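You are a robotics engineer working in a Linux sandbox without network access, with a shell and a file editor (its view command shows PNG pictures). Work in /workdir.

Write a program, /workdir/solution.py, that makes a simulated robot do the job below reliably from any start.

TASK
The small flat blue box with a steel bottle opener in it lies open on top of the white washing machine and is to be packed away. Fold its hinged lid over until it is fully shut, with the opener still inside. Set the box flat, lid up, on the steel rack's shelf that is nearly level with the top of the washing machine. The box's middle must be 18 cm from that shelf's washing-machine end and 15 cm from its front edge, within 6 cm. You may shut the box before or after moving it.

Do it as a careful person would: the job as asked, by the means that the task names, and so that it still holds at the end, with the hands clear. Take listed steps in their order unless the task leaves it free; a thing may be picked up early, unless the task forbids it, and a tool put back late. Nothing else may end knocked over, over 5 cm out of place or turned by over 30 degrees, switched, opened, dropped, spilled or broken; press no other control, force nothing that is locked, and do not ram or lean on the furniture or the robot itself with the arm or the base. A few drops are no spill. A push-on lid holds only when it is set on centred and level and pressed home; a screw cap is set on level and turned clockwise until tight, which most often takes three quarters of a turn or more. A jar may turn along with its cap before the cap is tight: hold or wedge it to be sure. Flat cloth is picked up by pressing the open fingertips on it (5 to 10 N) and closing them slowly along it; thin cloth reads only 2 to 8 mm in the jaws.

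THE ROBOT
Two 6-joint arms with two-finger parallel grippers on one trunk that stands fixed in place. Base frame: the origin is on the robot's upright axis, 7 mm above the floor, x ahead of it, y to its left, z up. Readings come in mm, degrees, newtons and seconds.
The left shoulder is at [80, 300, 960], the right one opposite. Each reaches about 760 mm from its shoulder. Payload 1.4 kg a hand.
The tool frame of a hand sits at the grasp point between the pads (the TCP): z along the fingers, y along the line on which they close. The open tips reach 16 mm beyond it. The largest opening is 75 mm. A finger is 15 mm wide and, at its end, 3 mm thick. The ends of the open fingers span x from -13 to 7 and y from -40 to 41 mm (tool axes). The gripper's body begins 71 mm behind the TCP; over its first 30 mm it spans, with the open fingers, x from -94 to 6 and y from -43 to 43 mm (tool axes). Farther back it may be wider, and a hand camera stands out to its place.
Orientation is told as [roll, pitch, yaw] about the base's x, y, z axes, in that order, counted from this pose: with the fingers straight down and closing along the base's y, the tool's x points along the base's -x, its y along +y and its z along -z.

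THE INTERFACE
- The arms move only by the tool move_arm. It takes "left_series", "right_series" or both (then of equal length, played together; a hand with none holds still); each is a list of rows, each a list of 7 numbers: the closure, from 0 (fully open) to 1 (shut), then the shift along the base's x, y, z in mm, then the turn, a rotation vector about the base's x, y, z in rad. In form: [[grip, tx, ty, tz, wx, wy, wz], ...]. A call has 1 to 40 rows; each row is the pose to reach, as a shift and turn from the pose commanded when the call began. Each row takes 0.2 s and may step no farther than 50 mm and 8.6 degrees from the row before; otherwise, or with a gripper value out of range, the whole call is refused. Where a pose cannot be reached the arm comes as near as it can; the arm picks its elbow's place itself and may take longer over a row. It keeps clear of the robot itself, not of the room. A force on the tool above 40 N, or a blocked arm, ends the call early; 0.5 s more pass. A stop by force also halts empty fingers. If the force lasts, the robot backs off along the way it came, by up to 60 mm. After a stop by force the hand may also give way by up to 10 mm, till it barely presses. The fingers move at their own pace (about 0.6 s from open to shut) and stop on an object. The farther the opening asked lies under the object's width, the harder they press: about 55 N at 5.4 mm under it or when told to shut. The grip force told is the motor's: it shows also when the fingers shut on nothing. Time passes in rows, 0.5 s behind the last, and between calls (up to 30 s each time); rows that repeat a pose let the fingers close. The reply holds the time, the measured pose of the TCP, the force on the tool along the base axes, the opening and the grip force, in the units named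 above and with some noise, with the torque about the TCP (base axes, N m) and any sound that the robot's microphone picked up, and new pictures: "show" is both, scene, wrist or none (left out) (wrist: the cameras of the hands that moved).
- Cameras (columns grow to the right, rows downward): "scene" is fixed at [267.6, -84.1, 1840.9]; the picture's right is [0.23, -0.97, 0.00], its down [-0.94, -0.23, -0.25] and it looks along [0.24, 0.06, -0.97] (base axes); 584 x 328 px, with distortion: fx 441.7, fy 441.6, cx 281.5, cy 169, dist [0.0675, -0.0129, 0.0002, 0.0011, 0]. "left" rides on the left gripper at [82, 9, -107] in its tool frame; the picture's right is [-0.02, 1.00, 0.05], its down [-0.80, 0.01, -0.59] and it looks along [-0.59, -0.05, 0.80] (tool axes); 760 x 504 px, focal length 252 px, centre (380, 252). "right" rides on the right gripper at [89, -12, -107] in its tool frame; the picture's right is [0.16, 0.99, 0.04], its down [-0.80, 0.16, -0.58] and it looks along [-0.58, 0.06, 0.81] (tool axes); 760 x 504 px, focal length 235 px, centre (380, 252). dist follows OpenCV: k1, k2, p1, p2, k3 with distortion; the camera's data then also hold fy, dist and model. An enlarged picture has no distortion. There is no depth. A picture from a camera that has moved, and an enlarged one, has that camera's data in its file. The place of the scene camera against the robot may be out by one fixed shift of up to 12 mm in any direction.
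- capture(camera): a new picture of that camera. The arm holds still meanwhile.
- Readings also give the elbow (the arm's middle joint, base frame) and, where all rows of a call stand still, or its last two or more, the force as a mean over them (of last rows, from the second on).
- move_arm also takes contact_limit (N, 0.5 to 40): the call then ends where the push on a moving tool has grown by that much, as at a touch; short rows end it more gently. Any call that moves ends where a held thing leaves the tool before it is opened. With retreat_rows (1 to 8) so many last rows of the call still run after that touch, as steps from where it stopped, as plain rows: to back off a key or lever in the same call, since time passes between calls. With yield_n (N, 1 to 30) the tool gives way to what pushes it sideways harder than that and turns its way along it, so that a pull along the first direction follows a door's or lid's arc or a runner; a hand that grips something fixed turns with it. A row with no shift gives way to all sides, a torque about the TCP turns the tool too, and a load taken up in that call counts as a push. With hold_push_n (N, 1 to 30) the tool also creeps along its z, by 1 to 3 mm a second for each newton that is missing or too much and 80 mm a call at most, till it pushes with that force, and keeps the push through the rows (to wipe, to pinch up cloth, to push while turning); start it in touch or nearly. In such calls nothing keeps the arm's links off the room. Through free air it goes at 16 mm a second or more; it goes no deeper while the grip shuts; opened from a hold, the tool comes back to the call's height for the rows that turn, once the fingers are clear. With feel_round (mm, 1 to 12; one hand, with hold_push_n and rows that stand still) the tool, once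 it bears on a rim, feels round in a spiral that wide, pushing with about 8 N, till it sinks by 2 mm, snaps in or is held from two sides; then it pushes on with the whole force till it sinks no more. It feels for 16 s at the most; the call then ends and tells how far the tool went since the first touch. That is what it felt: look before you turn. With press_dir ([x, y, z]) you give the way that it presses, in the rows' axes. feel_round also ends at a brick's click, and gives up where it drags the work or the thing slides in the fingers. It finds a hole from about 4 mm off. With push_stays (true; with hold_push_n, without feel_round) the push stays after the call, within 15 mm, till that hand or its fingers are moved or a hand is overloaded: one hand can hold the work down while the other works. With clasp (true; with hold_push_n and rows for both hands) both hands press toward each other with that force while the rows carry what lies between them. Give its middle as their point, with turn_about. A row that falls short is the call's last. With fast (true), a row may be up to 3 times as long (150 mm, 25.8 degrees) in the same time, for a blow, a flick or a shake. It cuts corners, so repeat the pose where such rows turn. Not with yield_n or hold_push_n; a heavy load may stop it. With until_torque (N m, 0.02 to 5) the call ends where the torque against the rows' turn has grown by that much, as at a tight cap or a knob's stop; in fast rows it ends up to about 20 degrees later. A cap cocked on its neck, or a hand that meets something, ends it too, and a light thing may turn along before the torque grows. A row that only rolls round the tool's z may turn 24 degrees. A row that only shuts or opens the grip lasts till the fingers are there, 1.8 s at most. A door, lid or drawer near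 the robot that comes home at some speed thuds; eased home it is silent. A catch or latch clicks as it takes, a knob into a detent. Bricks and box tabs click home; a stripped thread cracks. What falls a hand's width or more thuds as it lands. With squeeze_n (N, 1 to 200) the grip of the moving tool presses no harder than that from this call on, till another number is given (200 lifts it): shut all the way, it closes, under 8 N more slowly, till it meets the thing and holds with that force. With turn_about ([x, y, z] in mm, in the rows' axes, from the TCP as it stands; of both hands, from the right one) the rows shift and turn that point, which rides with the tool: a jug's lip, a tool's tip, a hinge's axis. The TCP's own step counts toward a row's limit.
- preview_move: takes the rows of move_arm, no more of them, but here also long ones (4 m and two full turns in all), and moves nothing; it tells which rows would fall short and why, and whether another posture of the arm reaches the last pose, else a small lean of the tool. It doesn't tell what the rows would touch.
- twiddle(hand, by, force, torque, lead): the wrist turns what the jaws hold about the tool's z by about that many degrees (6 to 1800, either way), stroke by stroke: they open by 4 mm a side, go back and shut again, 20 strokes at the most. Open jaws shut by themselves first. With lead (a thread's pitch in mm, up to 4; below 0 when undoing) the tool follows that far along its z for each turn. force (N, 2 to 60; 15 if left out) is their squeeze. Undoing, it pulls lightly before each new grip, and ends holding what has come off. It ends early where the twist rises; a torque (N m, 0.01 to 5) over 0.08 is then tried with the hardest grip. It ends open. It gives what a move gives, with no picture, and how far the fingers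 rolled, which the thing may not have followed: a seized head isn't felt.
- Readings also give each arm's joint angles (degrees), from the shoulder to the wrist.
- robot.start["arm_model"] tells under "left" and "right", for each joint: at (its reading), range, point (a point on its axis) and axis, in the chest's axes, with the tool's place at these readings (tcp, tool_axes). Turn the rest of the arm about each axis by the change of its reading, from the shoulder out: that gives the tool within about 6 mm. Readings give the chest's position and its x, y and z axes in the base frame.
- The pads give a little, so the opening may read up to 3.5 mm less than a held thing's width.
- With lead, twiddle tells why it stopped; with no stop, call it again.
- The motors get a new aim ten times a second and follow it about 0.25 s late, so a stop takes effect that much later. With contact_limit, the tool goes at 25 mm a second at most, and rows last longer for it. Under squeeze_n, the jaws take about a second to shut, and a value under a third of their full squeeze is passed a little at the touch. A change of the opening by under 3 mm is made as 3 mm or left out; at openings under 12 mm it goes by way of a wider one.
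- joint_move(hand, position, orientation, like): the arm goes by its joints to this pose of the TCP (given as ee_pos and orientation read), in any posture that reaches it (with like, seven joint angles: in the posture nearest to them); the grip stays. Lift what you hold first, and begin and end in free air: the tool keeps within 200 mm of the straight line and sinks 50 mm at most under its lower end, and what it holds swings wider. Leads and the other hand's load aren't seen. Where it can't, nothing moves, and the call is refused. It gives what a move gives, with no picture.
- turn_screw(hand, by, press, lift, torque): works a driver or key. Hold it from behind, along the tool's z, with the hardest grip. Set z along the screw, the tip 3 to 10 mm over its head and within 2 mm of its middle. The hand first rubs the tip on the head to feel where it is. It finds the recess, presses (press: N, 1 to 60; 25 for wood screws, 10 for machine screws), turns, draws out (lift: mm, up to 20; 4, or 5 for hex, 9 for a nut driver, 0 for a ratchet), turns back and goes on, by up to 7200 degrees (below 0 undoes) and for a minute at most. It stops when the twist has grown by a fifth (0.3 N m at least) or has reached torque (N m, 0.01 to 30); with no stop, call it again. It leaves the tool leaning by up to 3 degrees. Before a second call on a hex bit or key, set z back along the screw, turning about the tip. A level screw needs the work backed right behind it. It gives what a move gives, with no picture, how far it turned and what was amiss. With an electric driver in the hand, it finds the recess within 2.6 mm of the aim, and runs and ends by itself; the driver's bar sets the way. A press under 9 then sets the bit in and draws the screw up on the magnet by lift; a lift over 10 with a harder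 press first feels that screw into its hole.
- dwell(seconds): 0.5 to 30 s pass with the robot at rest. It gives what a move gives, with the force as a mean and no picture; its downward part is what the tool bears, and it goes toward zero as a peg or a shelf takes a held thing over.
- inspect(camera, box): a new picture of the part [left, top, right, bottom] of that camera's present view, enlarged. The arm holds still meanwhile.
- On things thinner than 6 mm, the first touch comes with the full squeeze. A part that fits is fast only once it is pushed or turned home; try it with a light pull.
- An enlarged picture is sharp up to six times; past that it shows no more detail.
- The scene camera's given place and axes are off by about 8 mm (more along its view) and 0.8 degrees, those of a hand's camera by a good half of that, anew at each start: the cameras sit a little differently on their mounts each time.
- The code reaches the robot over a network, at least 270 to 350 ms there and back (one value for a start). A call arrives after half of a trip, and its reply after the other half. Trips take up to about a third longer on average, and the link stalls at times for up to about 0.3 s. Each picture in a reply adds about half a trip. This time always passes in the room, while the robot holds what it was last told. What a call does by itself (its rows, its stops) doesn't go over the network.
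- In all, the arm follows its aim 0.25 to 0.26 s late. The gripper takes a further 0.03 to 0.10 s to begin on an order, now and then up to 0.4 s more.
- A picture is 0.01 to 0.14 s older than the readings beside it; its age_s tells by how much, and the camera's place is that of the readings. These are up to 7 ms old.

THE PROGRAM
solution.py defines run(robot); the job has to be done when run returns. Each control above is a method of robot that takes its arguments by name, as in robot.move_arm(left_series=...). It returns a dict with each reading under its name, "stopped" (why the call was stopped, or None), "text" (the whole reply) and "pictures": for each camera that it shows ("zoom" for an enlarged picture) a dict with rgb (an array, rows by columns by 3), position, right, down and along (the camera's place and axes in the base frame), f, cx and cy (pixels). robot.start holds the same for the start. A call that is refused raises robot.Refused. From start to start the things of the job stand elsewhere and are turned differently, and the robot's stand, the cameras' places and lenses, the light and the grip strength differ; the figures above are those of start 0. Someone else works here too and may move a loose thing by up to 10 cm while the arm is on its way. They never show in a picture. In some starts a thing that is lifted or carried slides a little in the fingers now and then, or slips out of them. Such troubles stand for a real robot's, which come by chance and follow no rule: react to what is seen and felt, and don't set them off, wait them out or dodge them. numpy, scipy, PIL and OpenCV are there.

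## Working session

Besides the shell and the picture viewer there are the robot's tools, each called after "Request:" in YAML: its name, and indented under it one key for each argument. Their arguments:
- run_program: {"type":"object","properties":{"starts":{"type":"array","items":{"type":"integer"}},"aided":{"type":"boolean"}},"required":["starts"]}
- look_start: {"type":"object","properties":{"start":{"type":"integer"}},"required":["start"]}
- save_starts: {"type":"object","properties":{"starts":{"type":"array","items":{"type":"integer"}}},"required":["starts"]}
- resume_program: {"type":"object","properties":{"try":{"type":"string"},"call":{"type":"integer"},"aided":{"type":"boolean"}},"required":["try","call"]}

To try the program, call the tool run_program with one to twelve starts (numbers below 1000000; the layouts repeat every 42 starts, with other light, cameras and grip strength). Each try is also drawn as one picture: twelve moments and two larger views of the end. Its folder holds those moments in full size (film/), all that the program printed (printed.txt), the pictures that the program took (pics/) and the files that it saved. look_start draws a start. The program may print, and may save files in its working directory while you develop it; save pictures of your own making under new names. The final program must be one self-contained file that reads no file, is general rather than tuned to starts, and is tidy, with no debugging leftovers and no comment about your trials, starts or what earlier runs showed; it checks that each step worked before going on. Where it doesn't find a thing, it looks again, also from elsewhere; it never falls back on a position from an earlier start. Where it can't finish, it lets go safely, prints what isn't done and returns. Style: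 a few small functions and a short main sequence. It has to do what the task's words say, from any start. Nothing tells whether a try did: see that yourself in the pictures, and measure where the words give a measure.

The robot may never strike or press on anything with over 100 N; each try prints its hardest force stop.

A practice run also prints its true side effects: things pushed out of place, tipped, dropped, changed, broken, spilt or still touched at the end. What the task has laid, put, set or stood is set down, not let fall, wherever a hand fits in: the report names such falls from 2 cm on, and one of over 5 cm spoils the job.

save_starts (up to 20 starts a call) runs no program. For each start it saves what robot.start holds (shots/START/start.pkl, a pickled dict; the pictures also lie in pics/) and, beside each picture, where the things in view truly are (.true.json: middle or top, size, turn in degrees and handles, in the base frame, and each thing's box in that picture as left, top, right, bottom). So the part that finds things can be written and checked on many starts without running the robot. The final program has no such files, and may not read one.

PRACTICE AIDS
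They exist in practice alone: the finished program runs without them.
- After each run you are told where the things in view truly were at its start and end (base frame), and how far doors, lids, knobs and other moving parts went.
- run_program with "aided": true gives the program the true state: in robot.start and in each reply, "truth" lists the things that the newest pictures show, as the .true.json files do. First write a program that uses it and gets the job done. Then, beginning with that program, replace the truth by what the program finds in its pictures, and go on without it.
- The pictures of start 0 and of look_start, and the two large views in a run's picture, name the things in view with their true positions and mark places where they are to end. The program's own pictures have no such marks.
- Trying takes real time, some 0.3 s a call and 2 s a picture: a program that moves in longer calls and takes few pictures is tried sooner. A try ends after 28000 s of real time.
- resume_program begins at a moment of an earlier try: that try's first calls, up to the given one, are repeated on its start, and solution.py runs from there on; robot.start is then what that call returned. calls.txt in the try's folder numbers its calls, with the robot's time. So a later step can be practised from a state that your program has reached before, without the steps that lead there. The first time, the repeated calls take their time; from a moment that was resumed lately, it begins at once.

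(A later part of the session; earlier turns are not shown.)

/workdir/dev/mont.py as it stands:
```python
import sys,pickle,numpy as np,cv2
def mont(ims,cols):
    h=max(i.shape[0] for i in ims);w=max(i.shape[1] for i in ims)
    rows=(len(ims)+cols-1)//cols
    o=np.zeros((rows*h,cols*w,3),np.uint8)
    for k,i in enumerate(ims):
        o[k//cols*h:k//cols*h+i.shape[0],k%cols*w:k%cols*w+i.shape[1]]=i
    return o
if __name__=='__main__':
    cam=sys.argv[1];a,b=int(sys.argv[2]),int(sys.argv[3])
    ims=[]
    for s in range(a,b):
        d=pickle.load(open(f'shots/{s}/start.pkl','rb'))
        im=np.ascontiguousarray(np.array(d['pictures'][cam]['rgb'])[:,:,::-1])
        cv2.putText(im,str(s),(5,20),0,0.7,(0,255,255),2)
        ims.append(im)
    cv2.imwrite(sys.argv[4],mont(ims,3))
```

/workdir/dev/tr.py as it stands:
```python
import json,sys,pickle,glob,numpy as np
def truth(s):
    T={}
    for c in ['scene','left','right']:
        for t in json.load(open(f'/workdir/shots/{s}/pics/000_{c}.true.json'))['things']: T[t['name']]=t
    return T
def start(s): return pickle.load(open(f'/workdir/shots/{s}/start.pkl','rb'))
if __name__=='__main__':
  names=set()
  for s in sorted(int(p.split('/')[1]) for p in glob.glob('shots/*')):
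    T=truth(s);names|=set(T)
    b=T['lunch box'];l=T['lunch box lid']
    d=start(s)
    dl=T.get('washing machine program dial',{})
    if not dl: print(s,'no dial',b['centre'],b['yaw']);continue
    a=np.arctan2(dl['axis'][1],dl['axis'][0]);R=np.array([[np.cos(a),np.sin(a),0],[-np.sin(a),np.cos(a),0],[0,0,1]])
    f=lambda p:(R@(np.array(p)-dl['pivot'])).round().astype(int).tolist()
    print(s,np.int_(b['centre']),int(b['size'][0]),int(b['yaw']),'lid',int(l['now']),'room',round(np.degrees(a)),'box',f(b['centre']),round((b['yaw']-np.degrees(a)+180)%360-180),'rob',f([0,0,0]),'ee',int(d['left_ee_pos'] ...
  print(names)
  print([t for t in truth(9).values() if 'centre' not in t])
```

Request:
run_program:
  starts: [0,1,2,15]
  aided: true

```text
start 0: the program ran to its end; ended at 4 s after 5 calls; force stops 0; side effects: none; picture: runs/004_start0/film.png
truly, at the start (base frame, mm): lunch box middle [574.0, -211.0, 864.0], turned 25.0 degrees; lunch box lid middle [544.0, -146.0, 961.0], turned to 75.0 degrees (shut 0.0, open 105.0); washing machine program dial middle [418.0, -389.0, 769.0], turned to 0.0 degrees (shut 0.0, open 315.0); washing machine soap drawer middle [504.0, -206.0, 762.0], slid to 0.0 (shut 0.0, open 200.0); bottle opener middle [587.0, -238.0, 849.0], turned 25.0 degrees; washing machine power button middle [431.0, -544.0, 753.0], slid to -0.0 (shut 0.0, open 2.0); washing machine start button middle [434.0, -649.0, 753.0], slid to -0.0 (shut 0.0, open 2.0); glasses case middle [698.0, -554.0, 863.0], turned -71.0 degrees; blue hot box upper catch middle [350.0, 136.0, 508.0], turned to -0.0 degrees (shut 0.0, open 90.0)
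truly, at the end (base frame, mm): lunch box middle [574.0, -211.0, 864.0], turned 25.0 degrees; lunch box lid middle [544.0, -146.0, 961.0], turned to 75.0 degrees (shut 0.0, open 105.0); washing machine program dial middle [418.0, -389.0, 769.0], turned to 0.0 degrees (shut 0.0, open 315.0); bottle opener middle [587.0, -238.0, 849.0], turned 25.0 degrees; washing machine soap drawer middle [504.0, -206.0, 762.0], slid to 0.0 (shut 0.0, open 200.0); washing machine power button middle [431.0, -544.0, 753.0], slid to -0.0 (shut 0.0, open 2.0); blue hot box upper catch middle [350.0, 136.0, 508.0], turned to -0.0 degrees (shut 0.0, open 90.0); washing machine start button middle [434.0, -649.0, 753.0], slid to -0.0 (shut 0.0, open 2.0); glasses case middle [698.0, -554.0, 863.0], turned -71.0 degrees
truly, parts that move: lunch box lid turns from 0 (shut) to 105 (open) degrees: 75 at the start, 75 to 75 on the way, 75 at the end; washing machine program dial turns from 0 (shut) to 315 (open) degrees: 0 at the start, 0 to 0 on the way, 0 at the end; washing machine soap drawer slides from 0 (shut) to 200 (open) mm: 0 at the start, 0 to 0 on the way, 0 at the end; washing machine power button slides from 0 (shut) to 2 (open) mm: -0 at the start, -0 to -0 on the way, -0 at the end; washing machine start button slides from 0 (shut) to 2 (open) mm: -0 at the start, -0 to -0 on the way, -0 at the end; blue hot box upper catch turns from 0 (shut) to 90 (open) degrees: -0 at the start, -0 to -0 on the way, -0 at the end
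84.1, 1840.9]), 'right': array([ 0.2334, -0.9724,  0.    ]), 'down': array([-0.9426, -0.2263, -0.2457]), 'along': array([ 0.2389,  0.0573, -0.9694]), 'f': 445.0, 'cx': 283.3, 'cy': 168.4, 'age_s': 0.079, 'rgb': (327, 584, 3)}
{'position': array([ 267.6,  -84.1, 1840.9]), 'right': array([ 0.2334, -0.9724,  0.    ]), 'down': array([-0.9426, -0.2263, -0.2457]), 'along': array([ 0.2389,  0.0573, -0.9694]), 'f': 445.0, 'cx': 300.5, 'cy': 168.4, 'age_s': 0.072, 'rgb': (327, 584, 3)}
{'stopped': None, 'text': 'right hand would fall short: row 2 (row 2: joint 4 at its end (1 is at the shoulder); short by 457.0 mm and 0.0 degrees; no clear posture reaches the last pose from here)', 'right hand would fall short': 'row 2 (row 2: joint 4 at its end (1 is at the shoulder); short by 457.0 mm and 0.0 degrees; no clear posture reaches the last pose from here)', 'pictures': {}}
{'stopped': None, 'text': "time: 3.6\nleft_ee_pos: [397.0, 300.7, 885.3]\nleft_orientation: [0.4, 0.0, -0.4]\nleft_wrist_force: [0.0, -0.7, 1.5]\nleft_ft_torque: [0.03, -0.02, 0.01]\nleft_gripper_width: 74.9\nleft_grasp_force: 0.2\nleft_joint angles: [0.1, 26.7, 0.0, 93.2, 60.1, 90.4, -0.3]\nleft_elbow: [198.8, 299.9, 1196.0]\nright_ee_pos: [346.3, -302.3, 979.3]\nright_orientation: [-0.4, 0.8, 0.4]\nright_wrist_force: [0.1, 1.1, -3.7]\nright_ft_torque: [0.01, -0.03, -0.07]\nright_gripper_width: 74.9\nright_grasp_force: 0.1\nright_joint angles: [-0.1, 13.5, 0.0, 89.8, 77.6, 90.4, -0.6]\nright_elbow: [142.1, -299.9, 1217.2]\nright joints allow a turn about the tool's z of: [120.0, -120.0]\nchest position: [0.1, 0.1, 960.0]\nchest axes: [[1.0, 0.0, 0.0], [0.0, 1.0, 0.0], [0.0, 0.0, 1.0]]", 'time': 3.6, 'left_ee_pos': [397.0, 300.7, 885.3], 'left_orientation': [0.4, 0.0, -0.4], 'left_wrist_force': [0.0, -0.7, 1.5], 'left_ft_torque':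 [0.03, -0.02, 0.01], 'left_gripper_width': 74.9, 'left_grasp_force': 0.2, 'left_joint angles': [0.1, 26.7, 0.0, 93.2, 60.1, 90.4, -0.3], 'left_elbow': [198.8, 299.9, 1196.0], 'right_ee_pos': [346.3, -302.3, 979.3], 'right_orientation': [-0.4, 0.8, 0.4], 'right_wrist_force': [0.1, 1.1, -3.7], 'right_ft_torque': [0.01, -0.03, -0.07], 'right_gripper_width': 74.9, 'right_grasp_force': 0.1, 'right_joint angles': [-0.1, 13.5, 0.0, 89.8, 77.6, 90.4, -0.6], 'right_elbow': [142.1, -299.9, 1217.2], "right joints allow a turn about the tool's z of": [120.0, -120.0], 'chest position': [0.1, 0.1, 960.0], 'chest axes': [[1.0, 0.0, 0.0], [0.0, 1.0, 0.0], [0.0, 0.0, 1.0]], 'pictures': {}}

start 1: the program ran to its end; ended at 4 s after 5 calls; force stops 0; side effects: none; picture: runs/004_start1/film.png
truly, at the start (base frame, mm): lunch box middle [544.0, 274.0, 873.0], turned -6.0 degrees; lunch box lid middle [558.0, 394.0, 968.0], turned to 105.0 degrees (shut 0.0, open 105.0); washing machine power button middle [622.0, -60.0, 760.0], slid to -0.0 (shut 0.0, open 2.0); washing machine program dial middle [509.0, 47.0, 776.0], turned to 0.0 degrees (shut 0.0, open 315.0); blue hot box upper catch middle [109.0, 394.0, 515.0], turned to -0.0 degrees (shut 0.0, open 90.0)
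truly, at the end (base frame, mm): lunch box middle [544.0, 274.0, 873.0], turned -6.0 degrees; lunch box lid middle [558.0, 394.0, 968.0], turned to 105.0 degrees (shut 0.0, open 105.0); washing machine program dial middle [509.0, 47.0, 776.0], turned to 0.0 degrees (shut 0.0, open 315.0); blue hot box upper catch middle [109.0, 394.0, 515.0], turned to -0.0 degrees (shut 0.0, open 90.0)
truly, parts that move: lunch box lid turns from 0 (shut) to 105 (open) degrees: 105 at the start, 105 to 105 on the way, 105 at the end; washing machine power button slides from 0 (shut) to 2 (open) mm: -0 at the start, -0 to -0 on the way, -0 at the end; washing machine program dial turns from 0 (shut) to 315 (open) degrees: 0 at the start, 0 to 0 on the way, 0 at the end; blue hot box upper catch turns from 0 (shut) to 90 (open) degrees: -0 at the start, -0 to -0 on the way, -0 at the end
3. , 2008.5]), 'right': array([ 0.2041, -0.979 ,  0.    ]), 'down': array([-0.9164, -0.191 , -0.3517]), 'along': array([ 0.3443,  0.0718, -0.9361]), 'f': 445.0, 'cx': 283.3, 'cy': 160.2, 'age_s': 0.036, 'rgb': (327, 584, 3)}
{'position': array([ 136.3,   83. , 2008.5]), 'right': array([ 0.2041, -0.979 ,  0.    ]), 'down': array([-0.9164, -0.191 , -0.3517]), 'along': array([ 0.3443,  0.0718, -0.9361]), 'f': 445.0, 'cx': 300.5, 'cy': 160.2, 'age_s': 0.07, 'rgb': (327, 584, 3)}
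{'stopped': None, 'text': 'right hand would fall short: row 2 (row 2: joint 4 at its end (1 is at the shoulder); short by 457.0 mm and 0.0 degrees; no clear posture reaches the last pose from here)', 'right hand would fall short': 'row 2 (row 2: joint 4 at its end (1 is at the shoulder); short by 457.0 mm and 0.0 degrees; no clear posture reaches the last pose from here)', 'pictures': {}}
{'stopped': None, 'text': "time: 3.6\nleft_ee_pos: [186.3, 618.2, 888.3]\nleft_orientation: [0.1, 0.1, 0.0]\nleft_wrist_force: [0.5, 0.9, -0.4]\nleft_ft_torque: [0.02, -0.03, 0.0]\nleft_gripper_width: 74.9\nleft_grasp_force: 0.0\nleft_joint angles: [-61.8, 22.3, 0.0, 98.9, 58.7, 90.2, -61.8]\nleft_elbow: [116.9, 405.9, 1204.1]\nright_ee_pos: [346.5, -297.5, 979.6]\nright_orientation: [0.4, 0.6, 0.6]\nright_wrist_force: [-2.4, 0.2, -3.6]\nright_ft_torque: [-0.01, -0.06, 0.02]\nright_gripper_width: 74.9\nright_grasp_force: 0.0\nright_joint angles: [0.3, 13.3, 0.0, 89.8, 77.4, 89.6, -0.3]\nright_elbow: [141.0, -299.9, 1217.0]\nright joints allow a turn about the tool's z of: [120.0, -120.0]\nchest position: [0.2, -0.0, 960.0]\nchest axes: [[1.0, 0.0, 0.0], [0.0, 1.0, 0.0], [0.0, 0.0, 1.0]]", 'time': 3.6, 'left_ee_pos': [186.3, 618.2, 888.3], 'left_orientation': [0.1, 0.1, 0.0], 'left_wrist_force': [0.5, 0.9, -0.4], 'left_ft_torque': [0.02, -0.03, 0.0], 'left_gripper_width': 74.9, 'left_grasp_force': 0.0, 'left_joint angles': [-61.8, 22.3, 0.0, 98.9, 58.7, 90.2, -61.8], 'left_elbow': [116.9, 405.9, 1204.1], 'right_ee_pos': [346.5, -297.5, 979.6], 'right_orientation': [0.4, 0.6, 0.6], 'right_wrist_force': [-2.4, 0.2, -3.6], 'right_ft_torque': [-0.01, -0.06, 0.02], 'right_gripper_width': 74.9, 'right_grasp_force': 0.0, 'right_joint angles': [0.3, 13.3, 0.0, 89.8, 77.4, 89.6, -0.3], 'right_elbow':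 [141.0, -299.9, 1217.0], "right joints allow a turn about the tool's z of": [120.0, -120.0], 'chest position': [0.2, -0.0, 960.0], 'chest axes': [[1.0, 0.0, 0.0], [0.0, 1.0, 0.0], [0.0, 0.0, 1.0]], 'pictures': {}}

start 2: the program ran to its end; ended at 4 s after 5 calls; force stops 0; side effects: none; picture: runs/004_start2/film.png
truly, at the start (base frame, mm): lunch box middle [595.0, -302.0, 871.0], turned -144.0 degrees; lunch box lid middle [642.0, -365.0, 978.0], turned to 75.1 degrees (shut 0.0, open 105.0); washing machine soap drawer middle [439.0, -261.0, 768.0], slid to 0.0 (shut 0.0, open 200.0); washing machine program dial middle [334.0, -434.0, 775.0], turned to 0.0 degrees (shut 0.0, open 315.0); bottle opener middle [577.0, -278.0, 855.0], turned -144.0 degrees; blue hot box upper catch middle [323.0, 96.0, 514.0], turned to -0.0 degrees (shut 0.0, open 90.0)
truly, at the end (base frame, mm): lunch box middle [595.0, -302.0, 871.0], turned -144.0 degrees; lunch box lid middle [642.0, -365.0, 978.0], turned to 75.1 degrees (shut 0.0, open 105.0); washing machine soap drawer middle [439.0, -261.0, 768.0], slid to 0.0 (shut 0.0, open 200.0); washing machine program dial middle [334.0, -434.0, 775.0], turned to 0.0 degrees (shut 0.0, open 315.0); bottle opener middle [577.0, -278.0, 855.0], turned -144.0 degrees; washing machine power button middle [329.0, -589.0, 759.0], slid to -0.0 (shut 0.0, open 2.0); blue hot box upper catch middle [323.0, 96.0, 514.0], turned to -0.0 degrees (shut 0.0, open 90.0)
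truly, parts that move: lunch box lid turns from 0 (shut) to 105 (open) degrees: 75.1 at the start, 75.1 to 75.1 on the way, 75.1 at the end; washing machine soap drawer slides from 0 (shut) to 200 (open) mm: 0 at the start, 0 to 0 on the way, 0 at the end; washing machine program dial turns from 0 (shut) to 315 (open) degrees: 0 at the start, 0 to 0 on the way, 0 at the end; blue hot box upper catch turns from 0 (shut) to 90 (open) degrees: -0 at the start, -0 to -0 on the way, -0 at the end; washing machine power button slides from 0 (shut) to 2 (open) mm: -0 at the start, -0 to -0 on the way, -0 at the end
'down': array([-0.6785,  0.0398, -0.7335]), 'along': array([ 0.7322, -0.043 , -0.6797]), 'f': 280.9, 'cx': 292.5, 'cy': 172.9, 'age_s': 0.031, 'rgb': (327, 584, 3)}
{'position': array([  53.3,   -5.9, 1496.9]), 'right': array([-0.0586, -0.9983,  0.    ]), 'down': array([-0.6785,  0.0398, -0.7335]), 'along': array([ 0.7322, -0.043 , -0.6797]), 'f': 280.9, 'cx': 308.6, 'cy': 172.9, 'age_s': 0.04, 'rgb': (327, 584, 3)}
{'stopped': None, 'text': 'right hand would fall short: row 2 (row 2: joint 4 at its end (1 is at the shoulder); short by 455.0 mm and 0.0 degrees; no clear posture reaches the last pose from here)', 'right hand would fall short': 'row 2 (row 2: joint 4 at its end (1 is at the shoulder); short by 455.0 mm and 0.0 degrees; no clear posture reaches the last pose from here)', 'pictures': {}}
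{'stopped': None, 'text': "time: 3.8\nleft_ee_pos: [398.1, 300.8, 884.9]\nleft_orientation: [-0.4, -0.3, 0.0]\nleft_wrist_force: [0.2, 0.7, -1.0]\nleft_ft_torque: [-0.01, -0.02, 0.01]\nleft_gripper_width: 75.0\nleft_grasp_force: 0.0\nleft_joint angles: [-0.3, 26.7, 0.0, 93.3, 59.7, 89.6, -0.3]\nleft_elbow: [199.0, 301.0, 1196.0]\nright_ee_pos: [348.2, -299.6, 979.9]\nright_orientation: [-0.4, 0.2, 0.6]\nright_wrist_force: [0.2, 0.6, -1.5]\nright_ft_torque: [0.03, 0.0, 0.0]\nright_gripper_width: 75.0\nright_grasp_force: 0.1\nright_joint angles: [0.4, 13.3, 0.0, 89.8, 77.1, 90.4, -0.2]\nright_elbow: [140.9, -299.2, 1217.1]\nright joints allow a turn about the tool's z of: [120.0, -120.0]\nchest position: [-0.0, -0.2, 960.1]\nchest axes: [[1.0, 0.0, 0.0], [0.0, 1.0, 0.0], [0.0, 0.0, 1.0]]\nhead pan, tilt: [-3.4, 42.8]", 'time': 3.8, 'left_ee_pos': [398.1, 300.8, 884.9], 'left_orientation': [-0.4, -0.3, 0.0], 'left_wrist_force': [0.2, 0.7, -1.0], 'left_ft_torque': [-0.01, -0.02, 0.01], 'left_gripper_width': 75.0, 'left_grasp_force': 0.0, 'left_joint angles': [-0.3, 26.7, 0.0, 93.3, 59.7, 89.6, -0.3], 'left_elbow': [199.0, 301.0, 1196.0], 'right_ee_pos': [348.2, -299.6, 979.9], 'right_orientation': [-0.4, 0.2, 0.6], 'right_wrist_force': [0.2, 0.6, -1.5], 'right_ft_torque': [0.03, 0.0, 0.0], 'right_gripper_width': 75.0, 'right_grasp_force': 0.1, 'right_joint angles': [0.4, 13.3, 0.0, 89.8, 77.1, 90.4, -0.2], 'right_elbow': [140.9, -299.2, 1217.1], "right joints allow a turn about the tool's z of": [120.0, -120.0], 'chest position': [-0.0, -0.2, 960.1], 'chest axes': [[1.0, 0.0, 0.0], [0.0, 1.0, 0.0], [0.0, 0.0, 1.0]], 'head pan, tilt': [-3.4, 42.8], 'pictures': {}}

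start 15: the program ran to its end; ended at 4 s after 5 calls; force stops 0; side effects: none; picture: runs/004_start15/film.png
truly, at the start (base frame, mm): lunch box middle [599.0, -190.0, 868.0], turned -112.0 degrees; lunch box lid middle [672.0, -219.0, 974.0], turned to 75.1 degrees (shut 0.0, open 105.0); washing machine program dial middle [366.0, -333.0, 772.0], turned to 0.0 degrees (shut 0.0, open 315.0); washing machine soap drawer middle [460.0, -154.0, 765.0], slid to 0.0 (shut 0.0, open 200.0); bottle opener middle [571.0, -180.0, 852.0], turned -112.0 degrees; washing machine power button middle [373.0, -488.0, 756.0], slid to -0.0 (shut 0.0, open 2.0); washing machine start button middle [371.0, -593.0, 756.0], slid to -0.0 (shut 0.0, open 2.0); blue hot box upper catch middle [320.0, 195.0, 511.0], turned to -0.0 degrees (shut 0.0, open 90.0); washing machine door middle [374.0, -340.0, 438.0], turned to 0.0 degrees (shut 0.0, open 130.0)
truly, at the end (base frame, mm): lunch box middle [599.0, -190.0, 868.0], turned -112.0 degrees; lunch box lid middle [672.0, -219.0, 974.0], turned to 75.1 degrees (shut 0.0, open 105.0); washing machine program dial middle [366.0, -333.0, 772.0], turned to 0.0 degrees (shut 0.0, open 315.0); washing machine soap drawer middle [460.0, -154.0, 765.0], slid to 0.0 (shut 0.0, open 200.0); bottle opener middle [571.0, -180.0, 852.0], turned -112.0 degrees; washing machine power button middle [373.0, -488.0, 756.0], slid to -0.0 (shut 0.0, open 2.0); washing machine start button middle [371.0, -593.0, 756.0], slid to -0.0 (shut 0.0, open 2.0); blue hot box upper catch middle [320.0, 195.0, 511.0], turned to -0.0 degrees (shut 0.0, open 90.0)
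truly, parts that move: lunch box lid turns from 0 (shut) to 105 (open) degrees: 75.1 at the start, 75.1 to 75.1 on the way, 75.1 at the end; washing machine program dial turns from 0 (shut) to 315 (open) degrees: 0 at the start, 0 to 0 on the way, 0 at the end; washing machine soap drawer slides from 0 (shut) to 200 (open) mm: 0 at the start, 0 to 0 on the way, 0 at the end; washing machine power button slides from 0 (shut) to 2 (open) mm: -0 at the start, -0 to -0 on the way, -0 at the end; washing machine start button slides from 0 (shut) to 2 (open) mm: -0 at the start, -0 to -0 on the way, -0 at the end; blue hot box upper catch turns from 0 (shut) to 90 (open) degrees: -0 at the start, -0 to -0 on the way, -0 at the end; washing machine door turns from 0 (shut) to 130 (open) degrees: 0 at the start, 0 to 0 on the way, 0 at the end
 1839.4]), 'right': array([ 0.0498, -0.9988,  0.    ]), 'down': array([-0.9148, -0.0456, -0.4013]), 'along': array([ 0.4008,  0.02  , -0.916 ]), 'f': 452.5, 'cx': 305.5, 'cy': 158.5, 'age_s': 0.04, 'rgb': (327, 584, 3)}
{'position': array([ 177. ,  -13.7, 1839.4]), 'right': array([ 0.0498, -0.9988,  0.    ]), 'down': array([-0.9148, -0.0456, -0.4013]), 'along': array([ 0.4008,  0.02  , -0.916 ]), 'f': 452.5, 'cx': 305.5, 'cy': 158.5, 'age_s': 0.038, 'rgb': (327, 584, 3)}
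{'stopped': None, 'text': 'right hand would fall short: row 2 (row 2: joint 4 at its end (1 is at the shoulder); short by 456.0 mm and 0.0 degrees; no clear posture reaches the last pose from here)', 'right hand would fall short': 'row 2 (row 2: joint 4 at its end (1 is at the shoulder); short by 456.0 mm and 0.0 degrees; no clear posture reaches the last pose from here)', 'pictures': {}}
{'stopped': None, 'text': "time: 3.7\nleft_ee_pos: [396.6, 299.7, 884.7]\nleft_orientation: [0.5, 0.0, -0.5]\nleft_wrist_force: [0.3, 1.1, 0.9]\nleft_ft_torque: [-0.02, -0.02, 0.01]\nleft_gripper_width: 75.0\nleft_grasp_force: 0.0\nleft_joint angles: [0.3, 26.7, 0.0, 93.4, 59.9, 90.5, -0.2]\nleft_elbow: [199.0, 299.2, 1195.9]\nright_ee_pos: [347.8, -296.8, 979.4]\nright_orientation: [0.4, 0.6, 0.7]\nright_wrist_force: [-0.1, -0.5, -1.4]\nright_ft_torque: [-0.03, -0.07, -0.01]\nright_gripper_width: 75.0\nright_grasp_force: 0.0\nright_joint angles: [0.4, 13.6, 0.0, 89.6, 77.5, 89.6, -0.3]\nright_elbow: [142.1, -299.0, 1217.1]\nright joints allow a turn about the tool's z of: [120.0, -120.0]\nchest position: [-0.0, -0.1, 960.0]\nchest axes: [[1.0, 0.0, 0.0], [0.0, 1.0, 0.0], [0.0, 0.0, 1.0]]", 'time': 3.7, 'left_ee_pos': [396.6, 299.7, 884.7], 'left_orientation': [0.5, 0.0, -0.5], 'left_wrist_force': [0.3, 1.1, 0.9], 'left_ft_torque': [-0.02, -0.02, 0.01], 'left_gripper_width': 75.0, 'left_grasp_force': 0.0, 'left_joint angles': [0.3, 26.7, 0.0, 93.4, 59.9, 90.5, -0.2], 'left_elbow': [199.0, 299.2, 1195.9], 'right_ee_pos': [347.8, -296.8, 979.4], 'right_orientation': [0.4, 0.6, 0.7], 'right_wrist_force': [-0.1, -0.5, -1.4], 'right_ft_torque': [-0.03, -0.07, -0.01], 'right_gripper_width': 75.0, 'right_grasp_force': 0.0, 'right_joint angles': [0.4, 13.6, 0.0, 89.6, 77.5, 89.6, -0.3], 'right_elbow':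 [142.1, -299.0, 1217.1], "right joints allow a turn about the tool's z of": [120.0, -120.0], 'chest position': [-0.0, -0.1, 960.0], 'chest axes': [[1.0, 0.0, 0.0], [0.0, 1.0, 0.0], [0.0, 0.0, 1.0]], 'pictures': {}}
```

```bash
cd /workdir; ls runs/004_start0 runs/004_start0/*/; head -c 2500 runs/004_start0/printed.txt | tail -c 1200; cat runs/004_start0/calls.txt; python3 -c "
import cv2,glob,sys
sys.path.insert(0,'dev')
from mont import mont
ims=[cv2.imread(sorted(glob.glob(f'runs/004_start{s}/pics/*zoom*.png'))[0]) for s in (0,1,2,15)]
cv2.imwrite('dev/m1.png',cv2.resize(mont(ims,2),None,fx=1.4,fy=1.4))"
```

```text
runs/004_start0:
calls.txt
film
film.png
pics
printed.txt
solution.py

runs/004_start0/film/:
00_0s.png
01_0s.png
02_0s.png
03_0s.png
04_0s.png
05_0s.png
06_4s.png
07_4s.png
08_4s.png
09_4s.png
10_4s.png
11_4s.png

runs/004_start0/pics/:
000_left.json
000_left.png
000_right.json
000_right.png
000_scene.json
000_scene.png
001_zoom.json
001_zoom.png
002_zoom.json
002_zoom.png
003_zoom.json
003_zoom.png
1840.9]), 'right': array([ 0.2334, -0.9724,  0.    ]), 'down': array([-0.9426, -0.2263, -0.2457]), 'along': array([ 0.2389,  0.0573, -0.9694]), 'f': 445.0, 'cx': 300.5, 'cy': 168.4, 'age_s': 0.072, 'rgb': (327, 584, 3)}
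{'stopped': None, 'text': 'right hand would fall short: row 2 (row 2: joint 4 at its end (1 is at the shoulder); short by 457.0 mm and 0.0 degrees; no clear posture reaches the last pose from here)', 'right hand would fall short': 'row 2 (row 2: joint 4 at its end (1 is at the shoulder); short by 457.0 mm and 0.0 degrees; no clear posture reaches the last pose from here)', 'pictures': {}}
{'stopped': None, 'text': "time: 3.6\nleft_ee_pos: [397.0, 300.7, 885.3]\nleft_orientation: [0.4, 0.0, -0.4]\nleft_wrist_force: [0.0, -0.7, 1.5]\nleft_ft_torque: [0.03, -0.02, 0.01]\nleft_gripper_width: 74.9\nleft_grasp_force: 0.2\nleft_joint angles: [0.1, 26.7, 0.0, 93.2, 60.1, 90.4, -0.3]\nleft_elbow: [198.8, 299.9, 1196.0]\nright_ee_pos: [346.3, -302.3, 979.3]\nright_orientation: [-0.4, 0.8, 0.4]\nright_wrist_force: [0.1, 1.1, -3.7]\nright_ft_torque: [0.01, -0.03, -0.07]\nright_gripper_width: 74.9\nright_grasp_force: 0.1\nright_joint angles: [-0.1, 13.5, 0.0, 89.8, 77.6, 90.4, -1 0.2 s inspect
2 0.7 s inspect
3 1.3 s inspect
4 1.8 s preview_move
5 3.6 s move_arm
```

View /workdir/runs/004_start0/film.png

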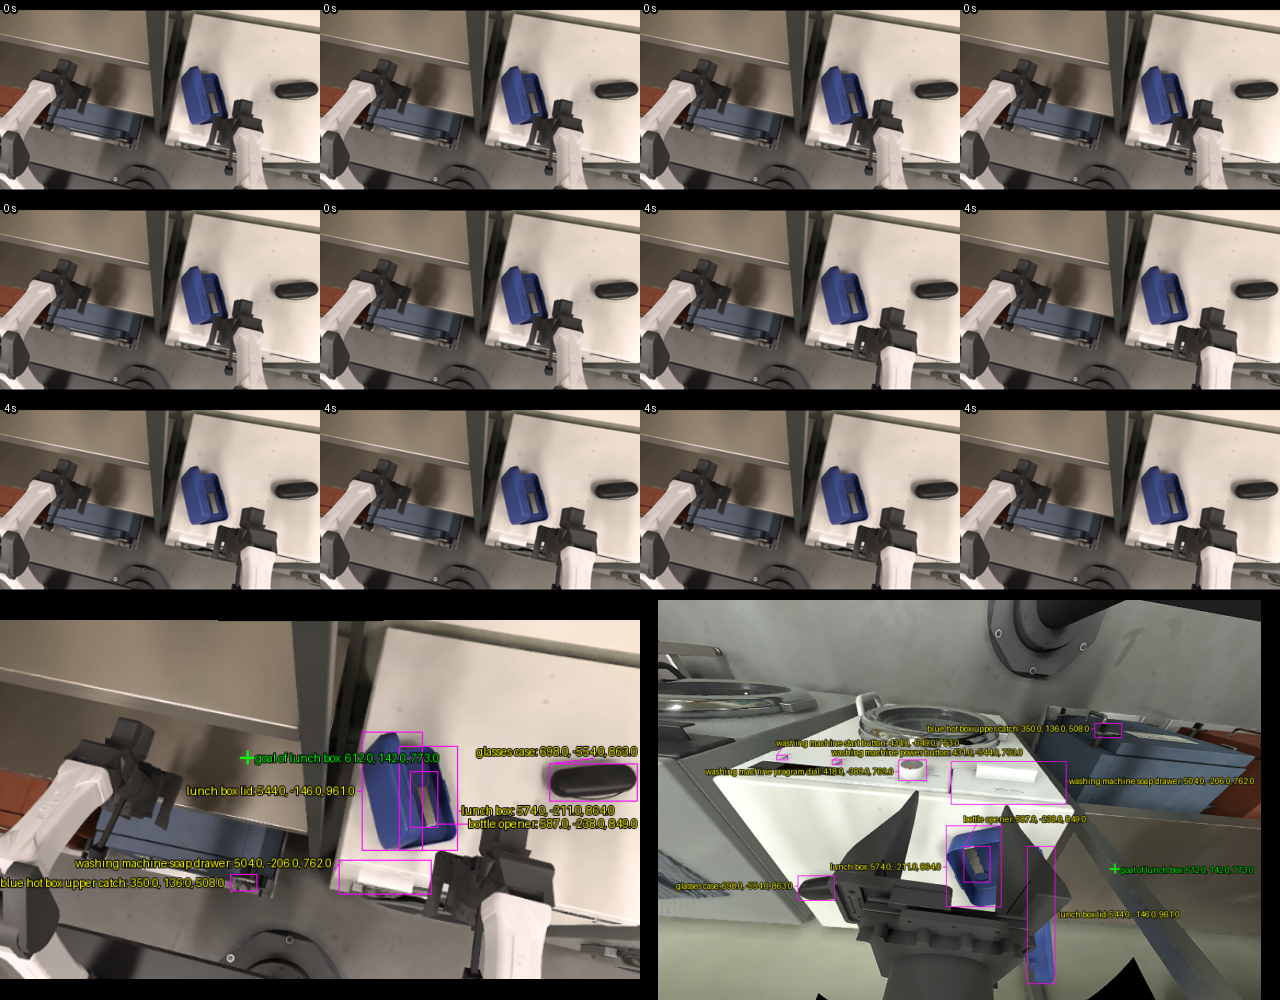

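View /workdir/dev/m1.png

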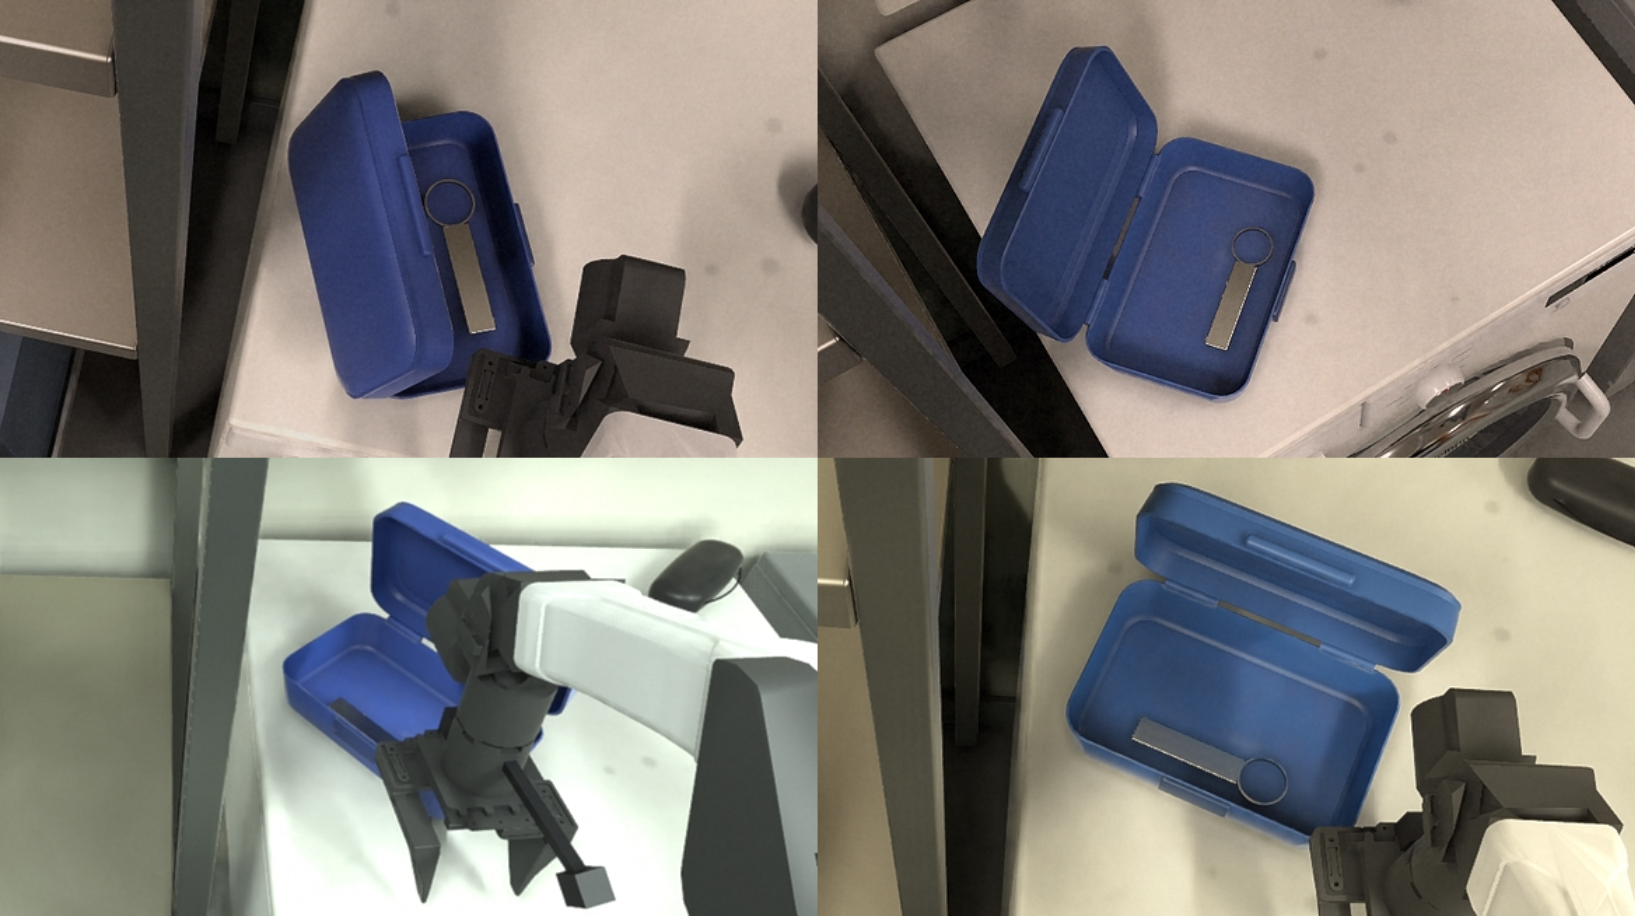

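```bash
cd /workdir/dev; cat > geo.py <<'E'
import numpy as np,cv2
from tr import *
def rz(a): return np.array([[np.cos(a),-np.sin(a),0],[np.sin(a),np.cos(a),0],[0,0,1]])
KEYS=[('washing machine program dial','pivot'),('washing machine soap drawer','centre'),('washing machine power button','centre'),('washing machine start button','centre'),('blue hot box upper catch','pivot'),('hire rack lower shelf','top'),('washing machine door','centre'),('tumble dryer water tank','centre')]
REF={}
def marks(T): return {n:np.array(T[n][k]) for n,k in KEYS if n in T}
def fit(M):
    ns=[n for n in M if n in REF];A=np.array([REF[n] for n in ns]);B=np.array([M[n] for n in ns])
    a=A-A.mean(0);b=B-B.mean(0)
    y=np.arctan2((a[:,0]*b[:,1]-a[:,1]*b[:,0]).sum(),(a[:,:2]*b[:,:2]).sum())
    return B.mean(0)-rz(y)@A.mean(0),y
def _init():
    acc={}
    for s in range(60):
        T=truth(s);d=T['washing machine program dial'];a=np.arctan2(d['axis'][1],d['axis'][0])
        for n,p in marks(T).items(): acc.setdefault(n,[]).append(rz(-a)@(p-d['pivot']))
    for n in acc: REF[n]=np.mean(acc[n],0)
_init()
_c={}
def room(s):
    s%=42
    if s not in _c:
        M=marks(truth(s))
        if s<18: M.update(marks(truth(s+42)))
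        _c[s]=fit(M)
    return _c[s]
def proj(c,P):
    d=P-c['position'];z=d@c['along'];x=d@c['right']/z;y=d@c['down']/z
    if c.get('dist') is not None:
        k1,k2,p1,p2,k3=c['dist'];r=np.minimum(x*x+y*y,2);g=1+k1*r+k2*r*r
        x,y=x*g+2*p1*x*y+p2*(r+2*x*x),y*g+p1*(r+2*y*y)+2*p2*x*y
    u=np.stack([c['cx']+c['f']*x,c['cy']+c.get('fy',c['f'])*y],-1);u[z<10]=-1e4
    return u
if __name__=='__main__':
    print({k:v.round(1) for k,v in REF.items()})
    from mont import mont
    S=[start(s) for s in range(60)]
    G=[]
    for d in S:
        g=cv2.cvtColor(d['pictures']['scene']['rgb'],cv2.COLOR_RGB2GRAY).astype(np.float32);G.append(g/np.percentile(g,90)*220)
    def plane(P):
        st=[]
        for s in range(60):
            o,a=room(s);u=proj(S[s]['pictures']['scene'],P@rz(a).T+o).astype(np.float32)
            st.append(cv2.remap(G[s],u[...,0],u[...,1],1,borderValue=float('nan')))
        return np.nan_to_num(np.nanmedian(st,0)).clip(0,255).astype(np.uint8)
    X,Y=np.meshgrid(np.arange(800,-200,-2.),np.arange(900,-500,-2.),indexing='ij')
    ims=[]
    for z in (74,4,480,540):
        im=cv2.cvtColor(plane(np.stack([X,Y,X*0+z],-1)),cv2.COLOR_GRAY2BGR)
        for x in range(-100,800,100): cv2.putText(im,str(x),(0,(800-x)//2),0,.4,(0,255,255));im[(800-x)//2,::6]=(0,255,255)
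        for y in range(-400,900,100): cv2.putText(im,str(y),((900-y)//2,10),0,.4,(0,255,255));im[::6,(900-y)//2]=(0,255,255)
        ims.append(im)
    cv2.imwrite('m1.png',mont(ims,2))
E
python3 geo.py 2>&1 | grep -v -i warn
```

```text
  return np.nan_to_num(np.nanmedian(st,0)).clip(0,255).astype(np.uint8)
{'washing machine program dial': array([0., 0., 0.]), 'washing machine soap drawer': array([ 81.2, 180.5,  -6.9]), 'washing machine power button': array([  -2.3, -155. ,  -16. ]), 'washing machine start button': array([  -2.3, -260. ,  -16. ]), 'blue hot box upper catch': array([ -54.4,  513. , -261.4]), 'washing machine door': array([  -2.5,   -7. , -334.2]), 'hire rack lower shelf': array([ 306.1, 1315. ,    4. ]), 'tumble dryer water tank': array([  52.6, -476.5,   -8. ])}
```

View /workdir/dev/m1.png

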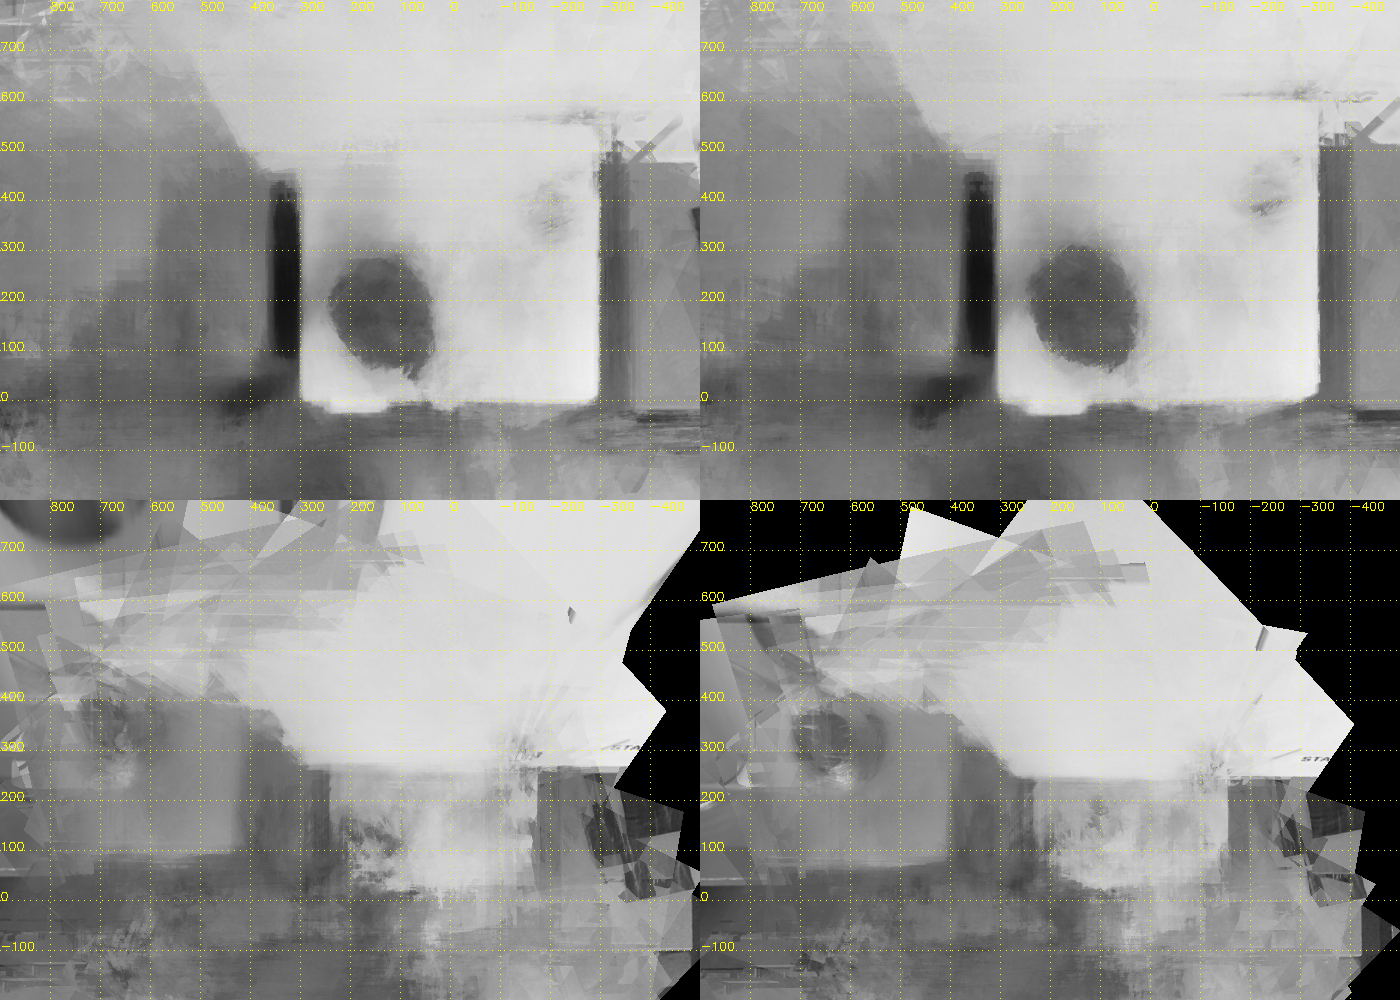

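```bash
cd /workdir/dev; cat > rect.py <<'E'
from geo import *
from mont import mont
import sys
X,Y=np.meshgrid(np.arange(560,-80,-2.),np.arange(720,160,-2.),indexing='ij')
ims=[]
for s in map(int,sys.argv[1:]):
    c=start(s)['pictures']['scene'];o,a=room(s)
    W=lambda P:proj(c,np.array(P,float)@rz(a).T+o)
    src=cv2.resize(c['rgb'][:,:,::-1],None,fx=3,fy=3)
    cv2.polylines(src,[np.int32(W([[0,0,74],[0,300,74],[555,300,74]])*3+1)],False,(0,0,255),2)
    u=(W(np.stack([X,Y,X*0+4],-1))*3+1).astype(np.float32)
    im=cv2.remap(src,u[...,0],u[...,1],1)
    for x in (50,76): im[(560-x)//2,::6]=(0,255,255)
    for y in (345,395): im[::6,(720-y)//2]=(0,255,255)
    cv2.putText(im,str(s),(5,20),0,0.7,(0,255,255),2)
    ims.append(im)
cv2.imwrite('m1.png',mont(ims,6))
E
python3 rect.py 0 2 3 7 9 10 14 15 17 20 22 23 24 26 28 31 32 35
```

```text
(no output)
```

View /workdir/dev/m1.png

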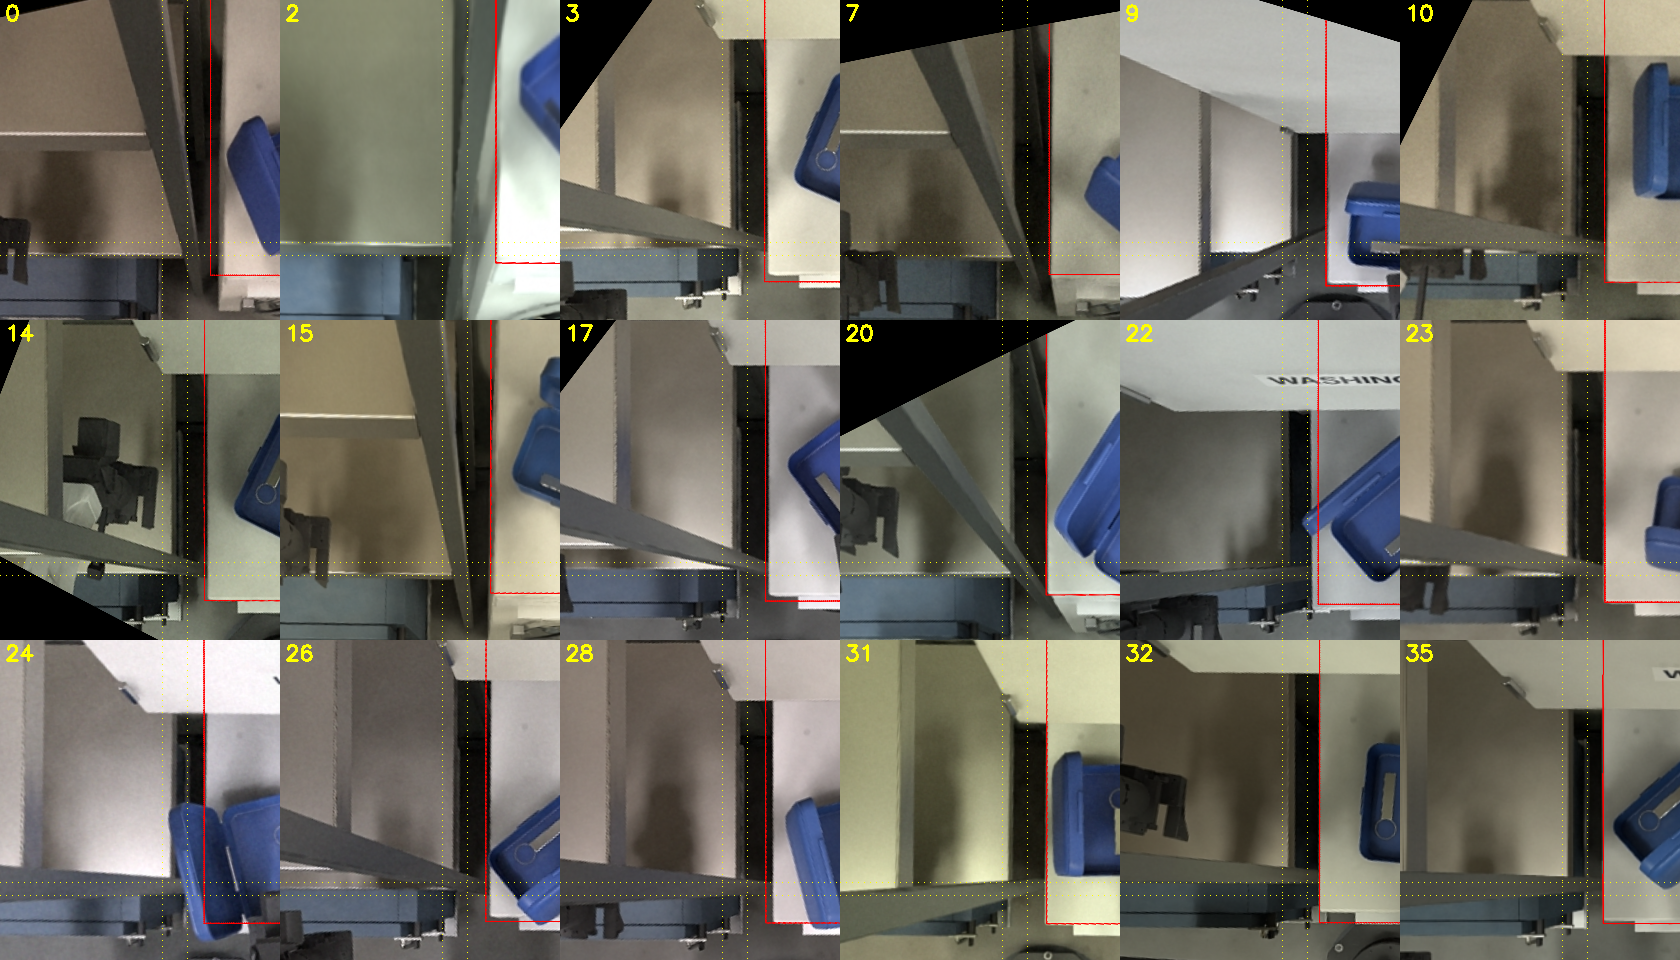

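Request:
look_start:
  start: 17

```text
time: 0.0
left_ee_pos: [398.1, 299.5, 885.7]
left_orientation: [0.3, -0.3, -0.6]
left_wrist_force: [-0.3, -0.4, -0.8]
left_ft_torque: [0.03, -0.02, 0.0]
left_gripper_width: 74.9
left_grasp_force: 0.2
left_joint angles: [0.3, 26.6, 0.0, 93.2, 59.8, 90.3, -0.4]
left_elbow: [197.9, 298.9, 1196.0]
right_ee_pos: [398.0, -302.4, 884.5]
right_orientation: [-0.4, -0.2, 0.0]
right_wrist_force: [0.2, 0.1, -0.1]
right_ft_torque: [0.0, 0.01, -0.01]
right_gripper_width: 74.9
right_grasp_force: 0.0
right_joint angles: [-0.2, 26.8, 0.0, 93.3, 59.7, 90.4, -0.2]
right_elbow: [199.0, -300.0, 1196.1]
chest position: [0.1, -0.1, 960.1]
chest axes: [[1.0, 0.0, 0.0], [0.0, 1.0, 0.0], [0.0, 0.0, 1.0]]
pictures: runs/005_start17/pics/000_scene.png, runs/005_start17/pics/000_right.png, runs/005_start17/pics/000_left.png
```

View /workdir/runs/005_start17/pics/000_scene.png

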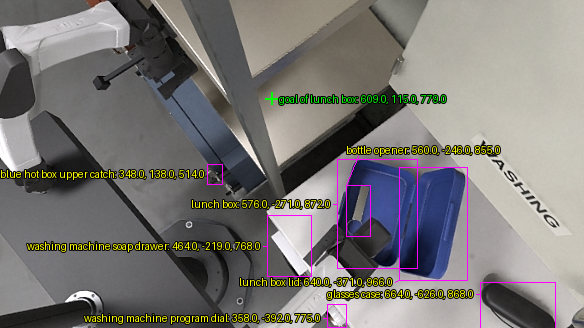

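```bash
cd /workdir/dev; python3 -c "
from geo import *
o,a=room(0);print(o,np.degrees(a),rz(-a)@(np.array([612,142,773])-o))
print(room(17))
"; cd ..; python3 -c "
import cv2,sys,pickle,numpy as np
sys.path.insert(0,'dev')
from mont import mont
from tr import *
ims=[np.ascontiguousarray(start(s)['pictures'][c]['rgb'][::-1,::-1,::-1]) for s,c in [(14,'left'),(22,'left'),(41,'left'),(12,'left')]]
cv2.imwrite('dev/m1.png',mont(ims,2))"
```

```text
[ 428.4334647  -389.01169396  769.07006993] 1.707379359580329 [199.30652093 525.30657974   3.92993007]
(array([ 368.16724763, -392.70056805,  775.07006993]), np.float64(-0.07921128300860232))
```

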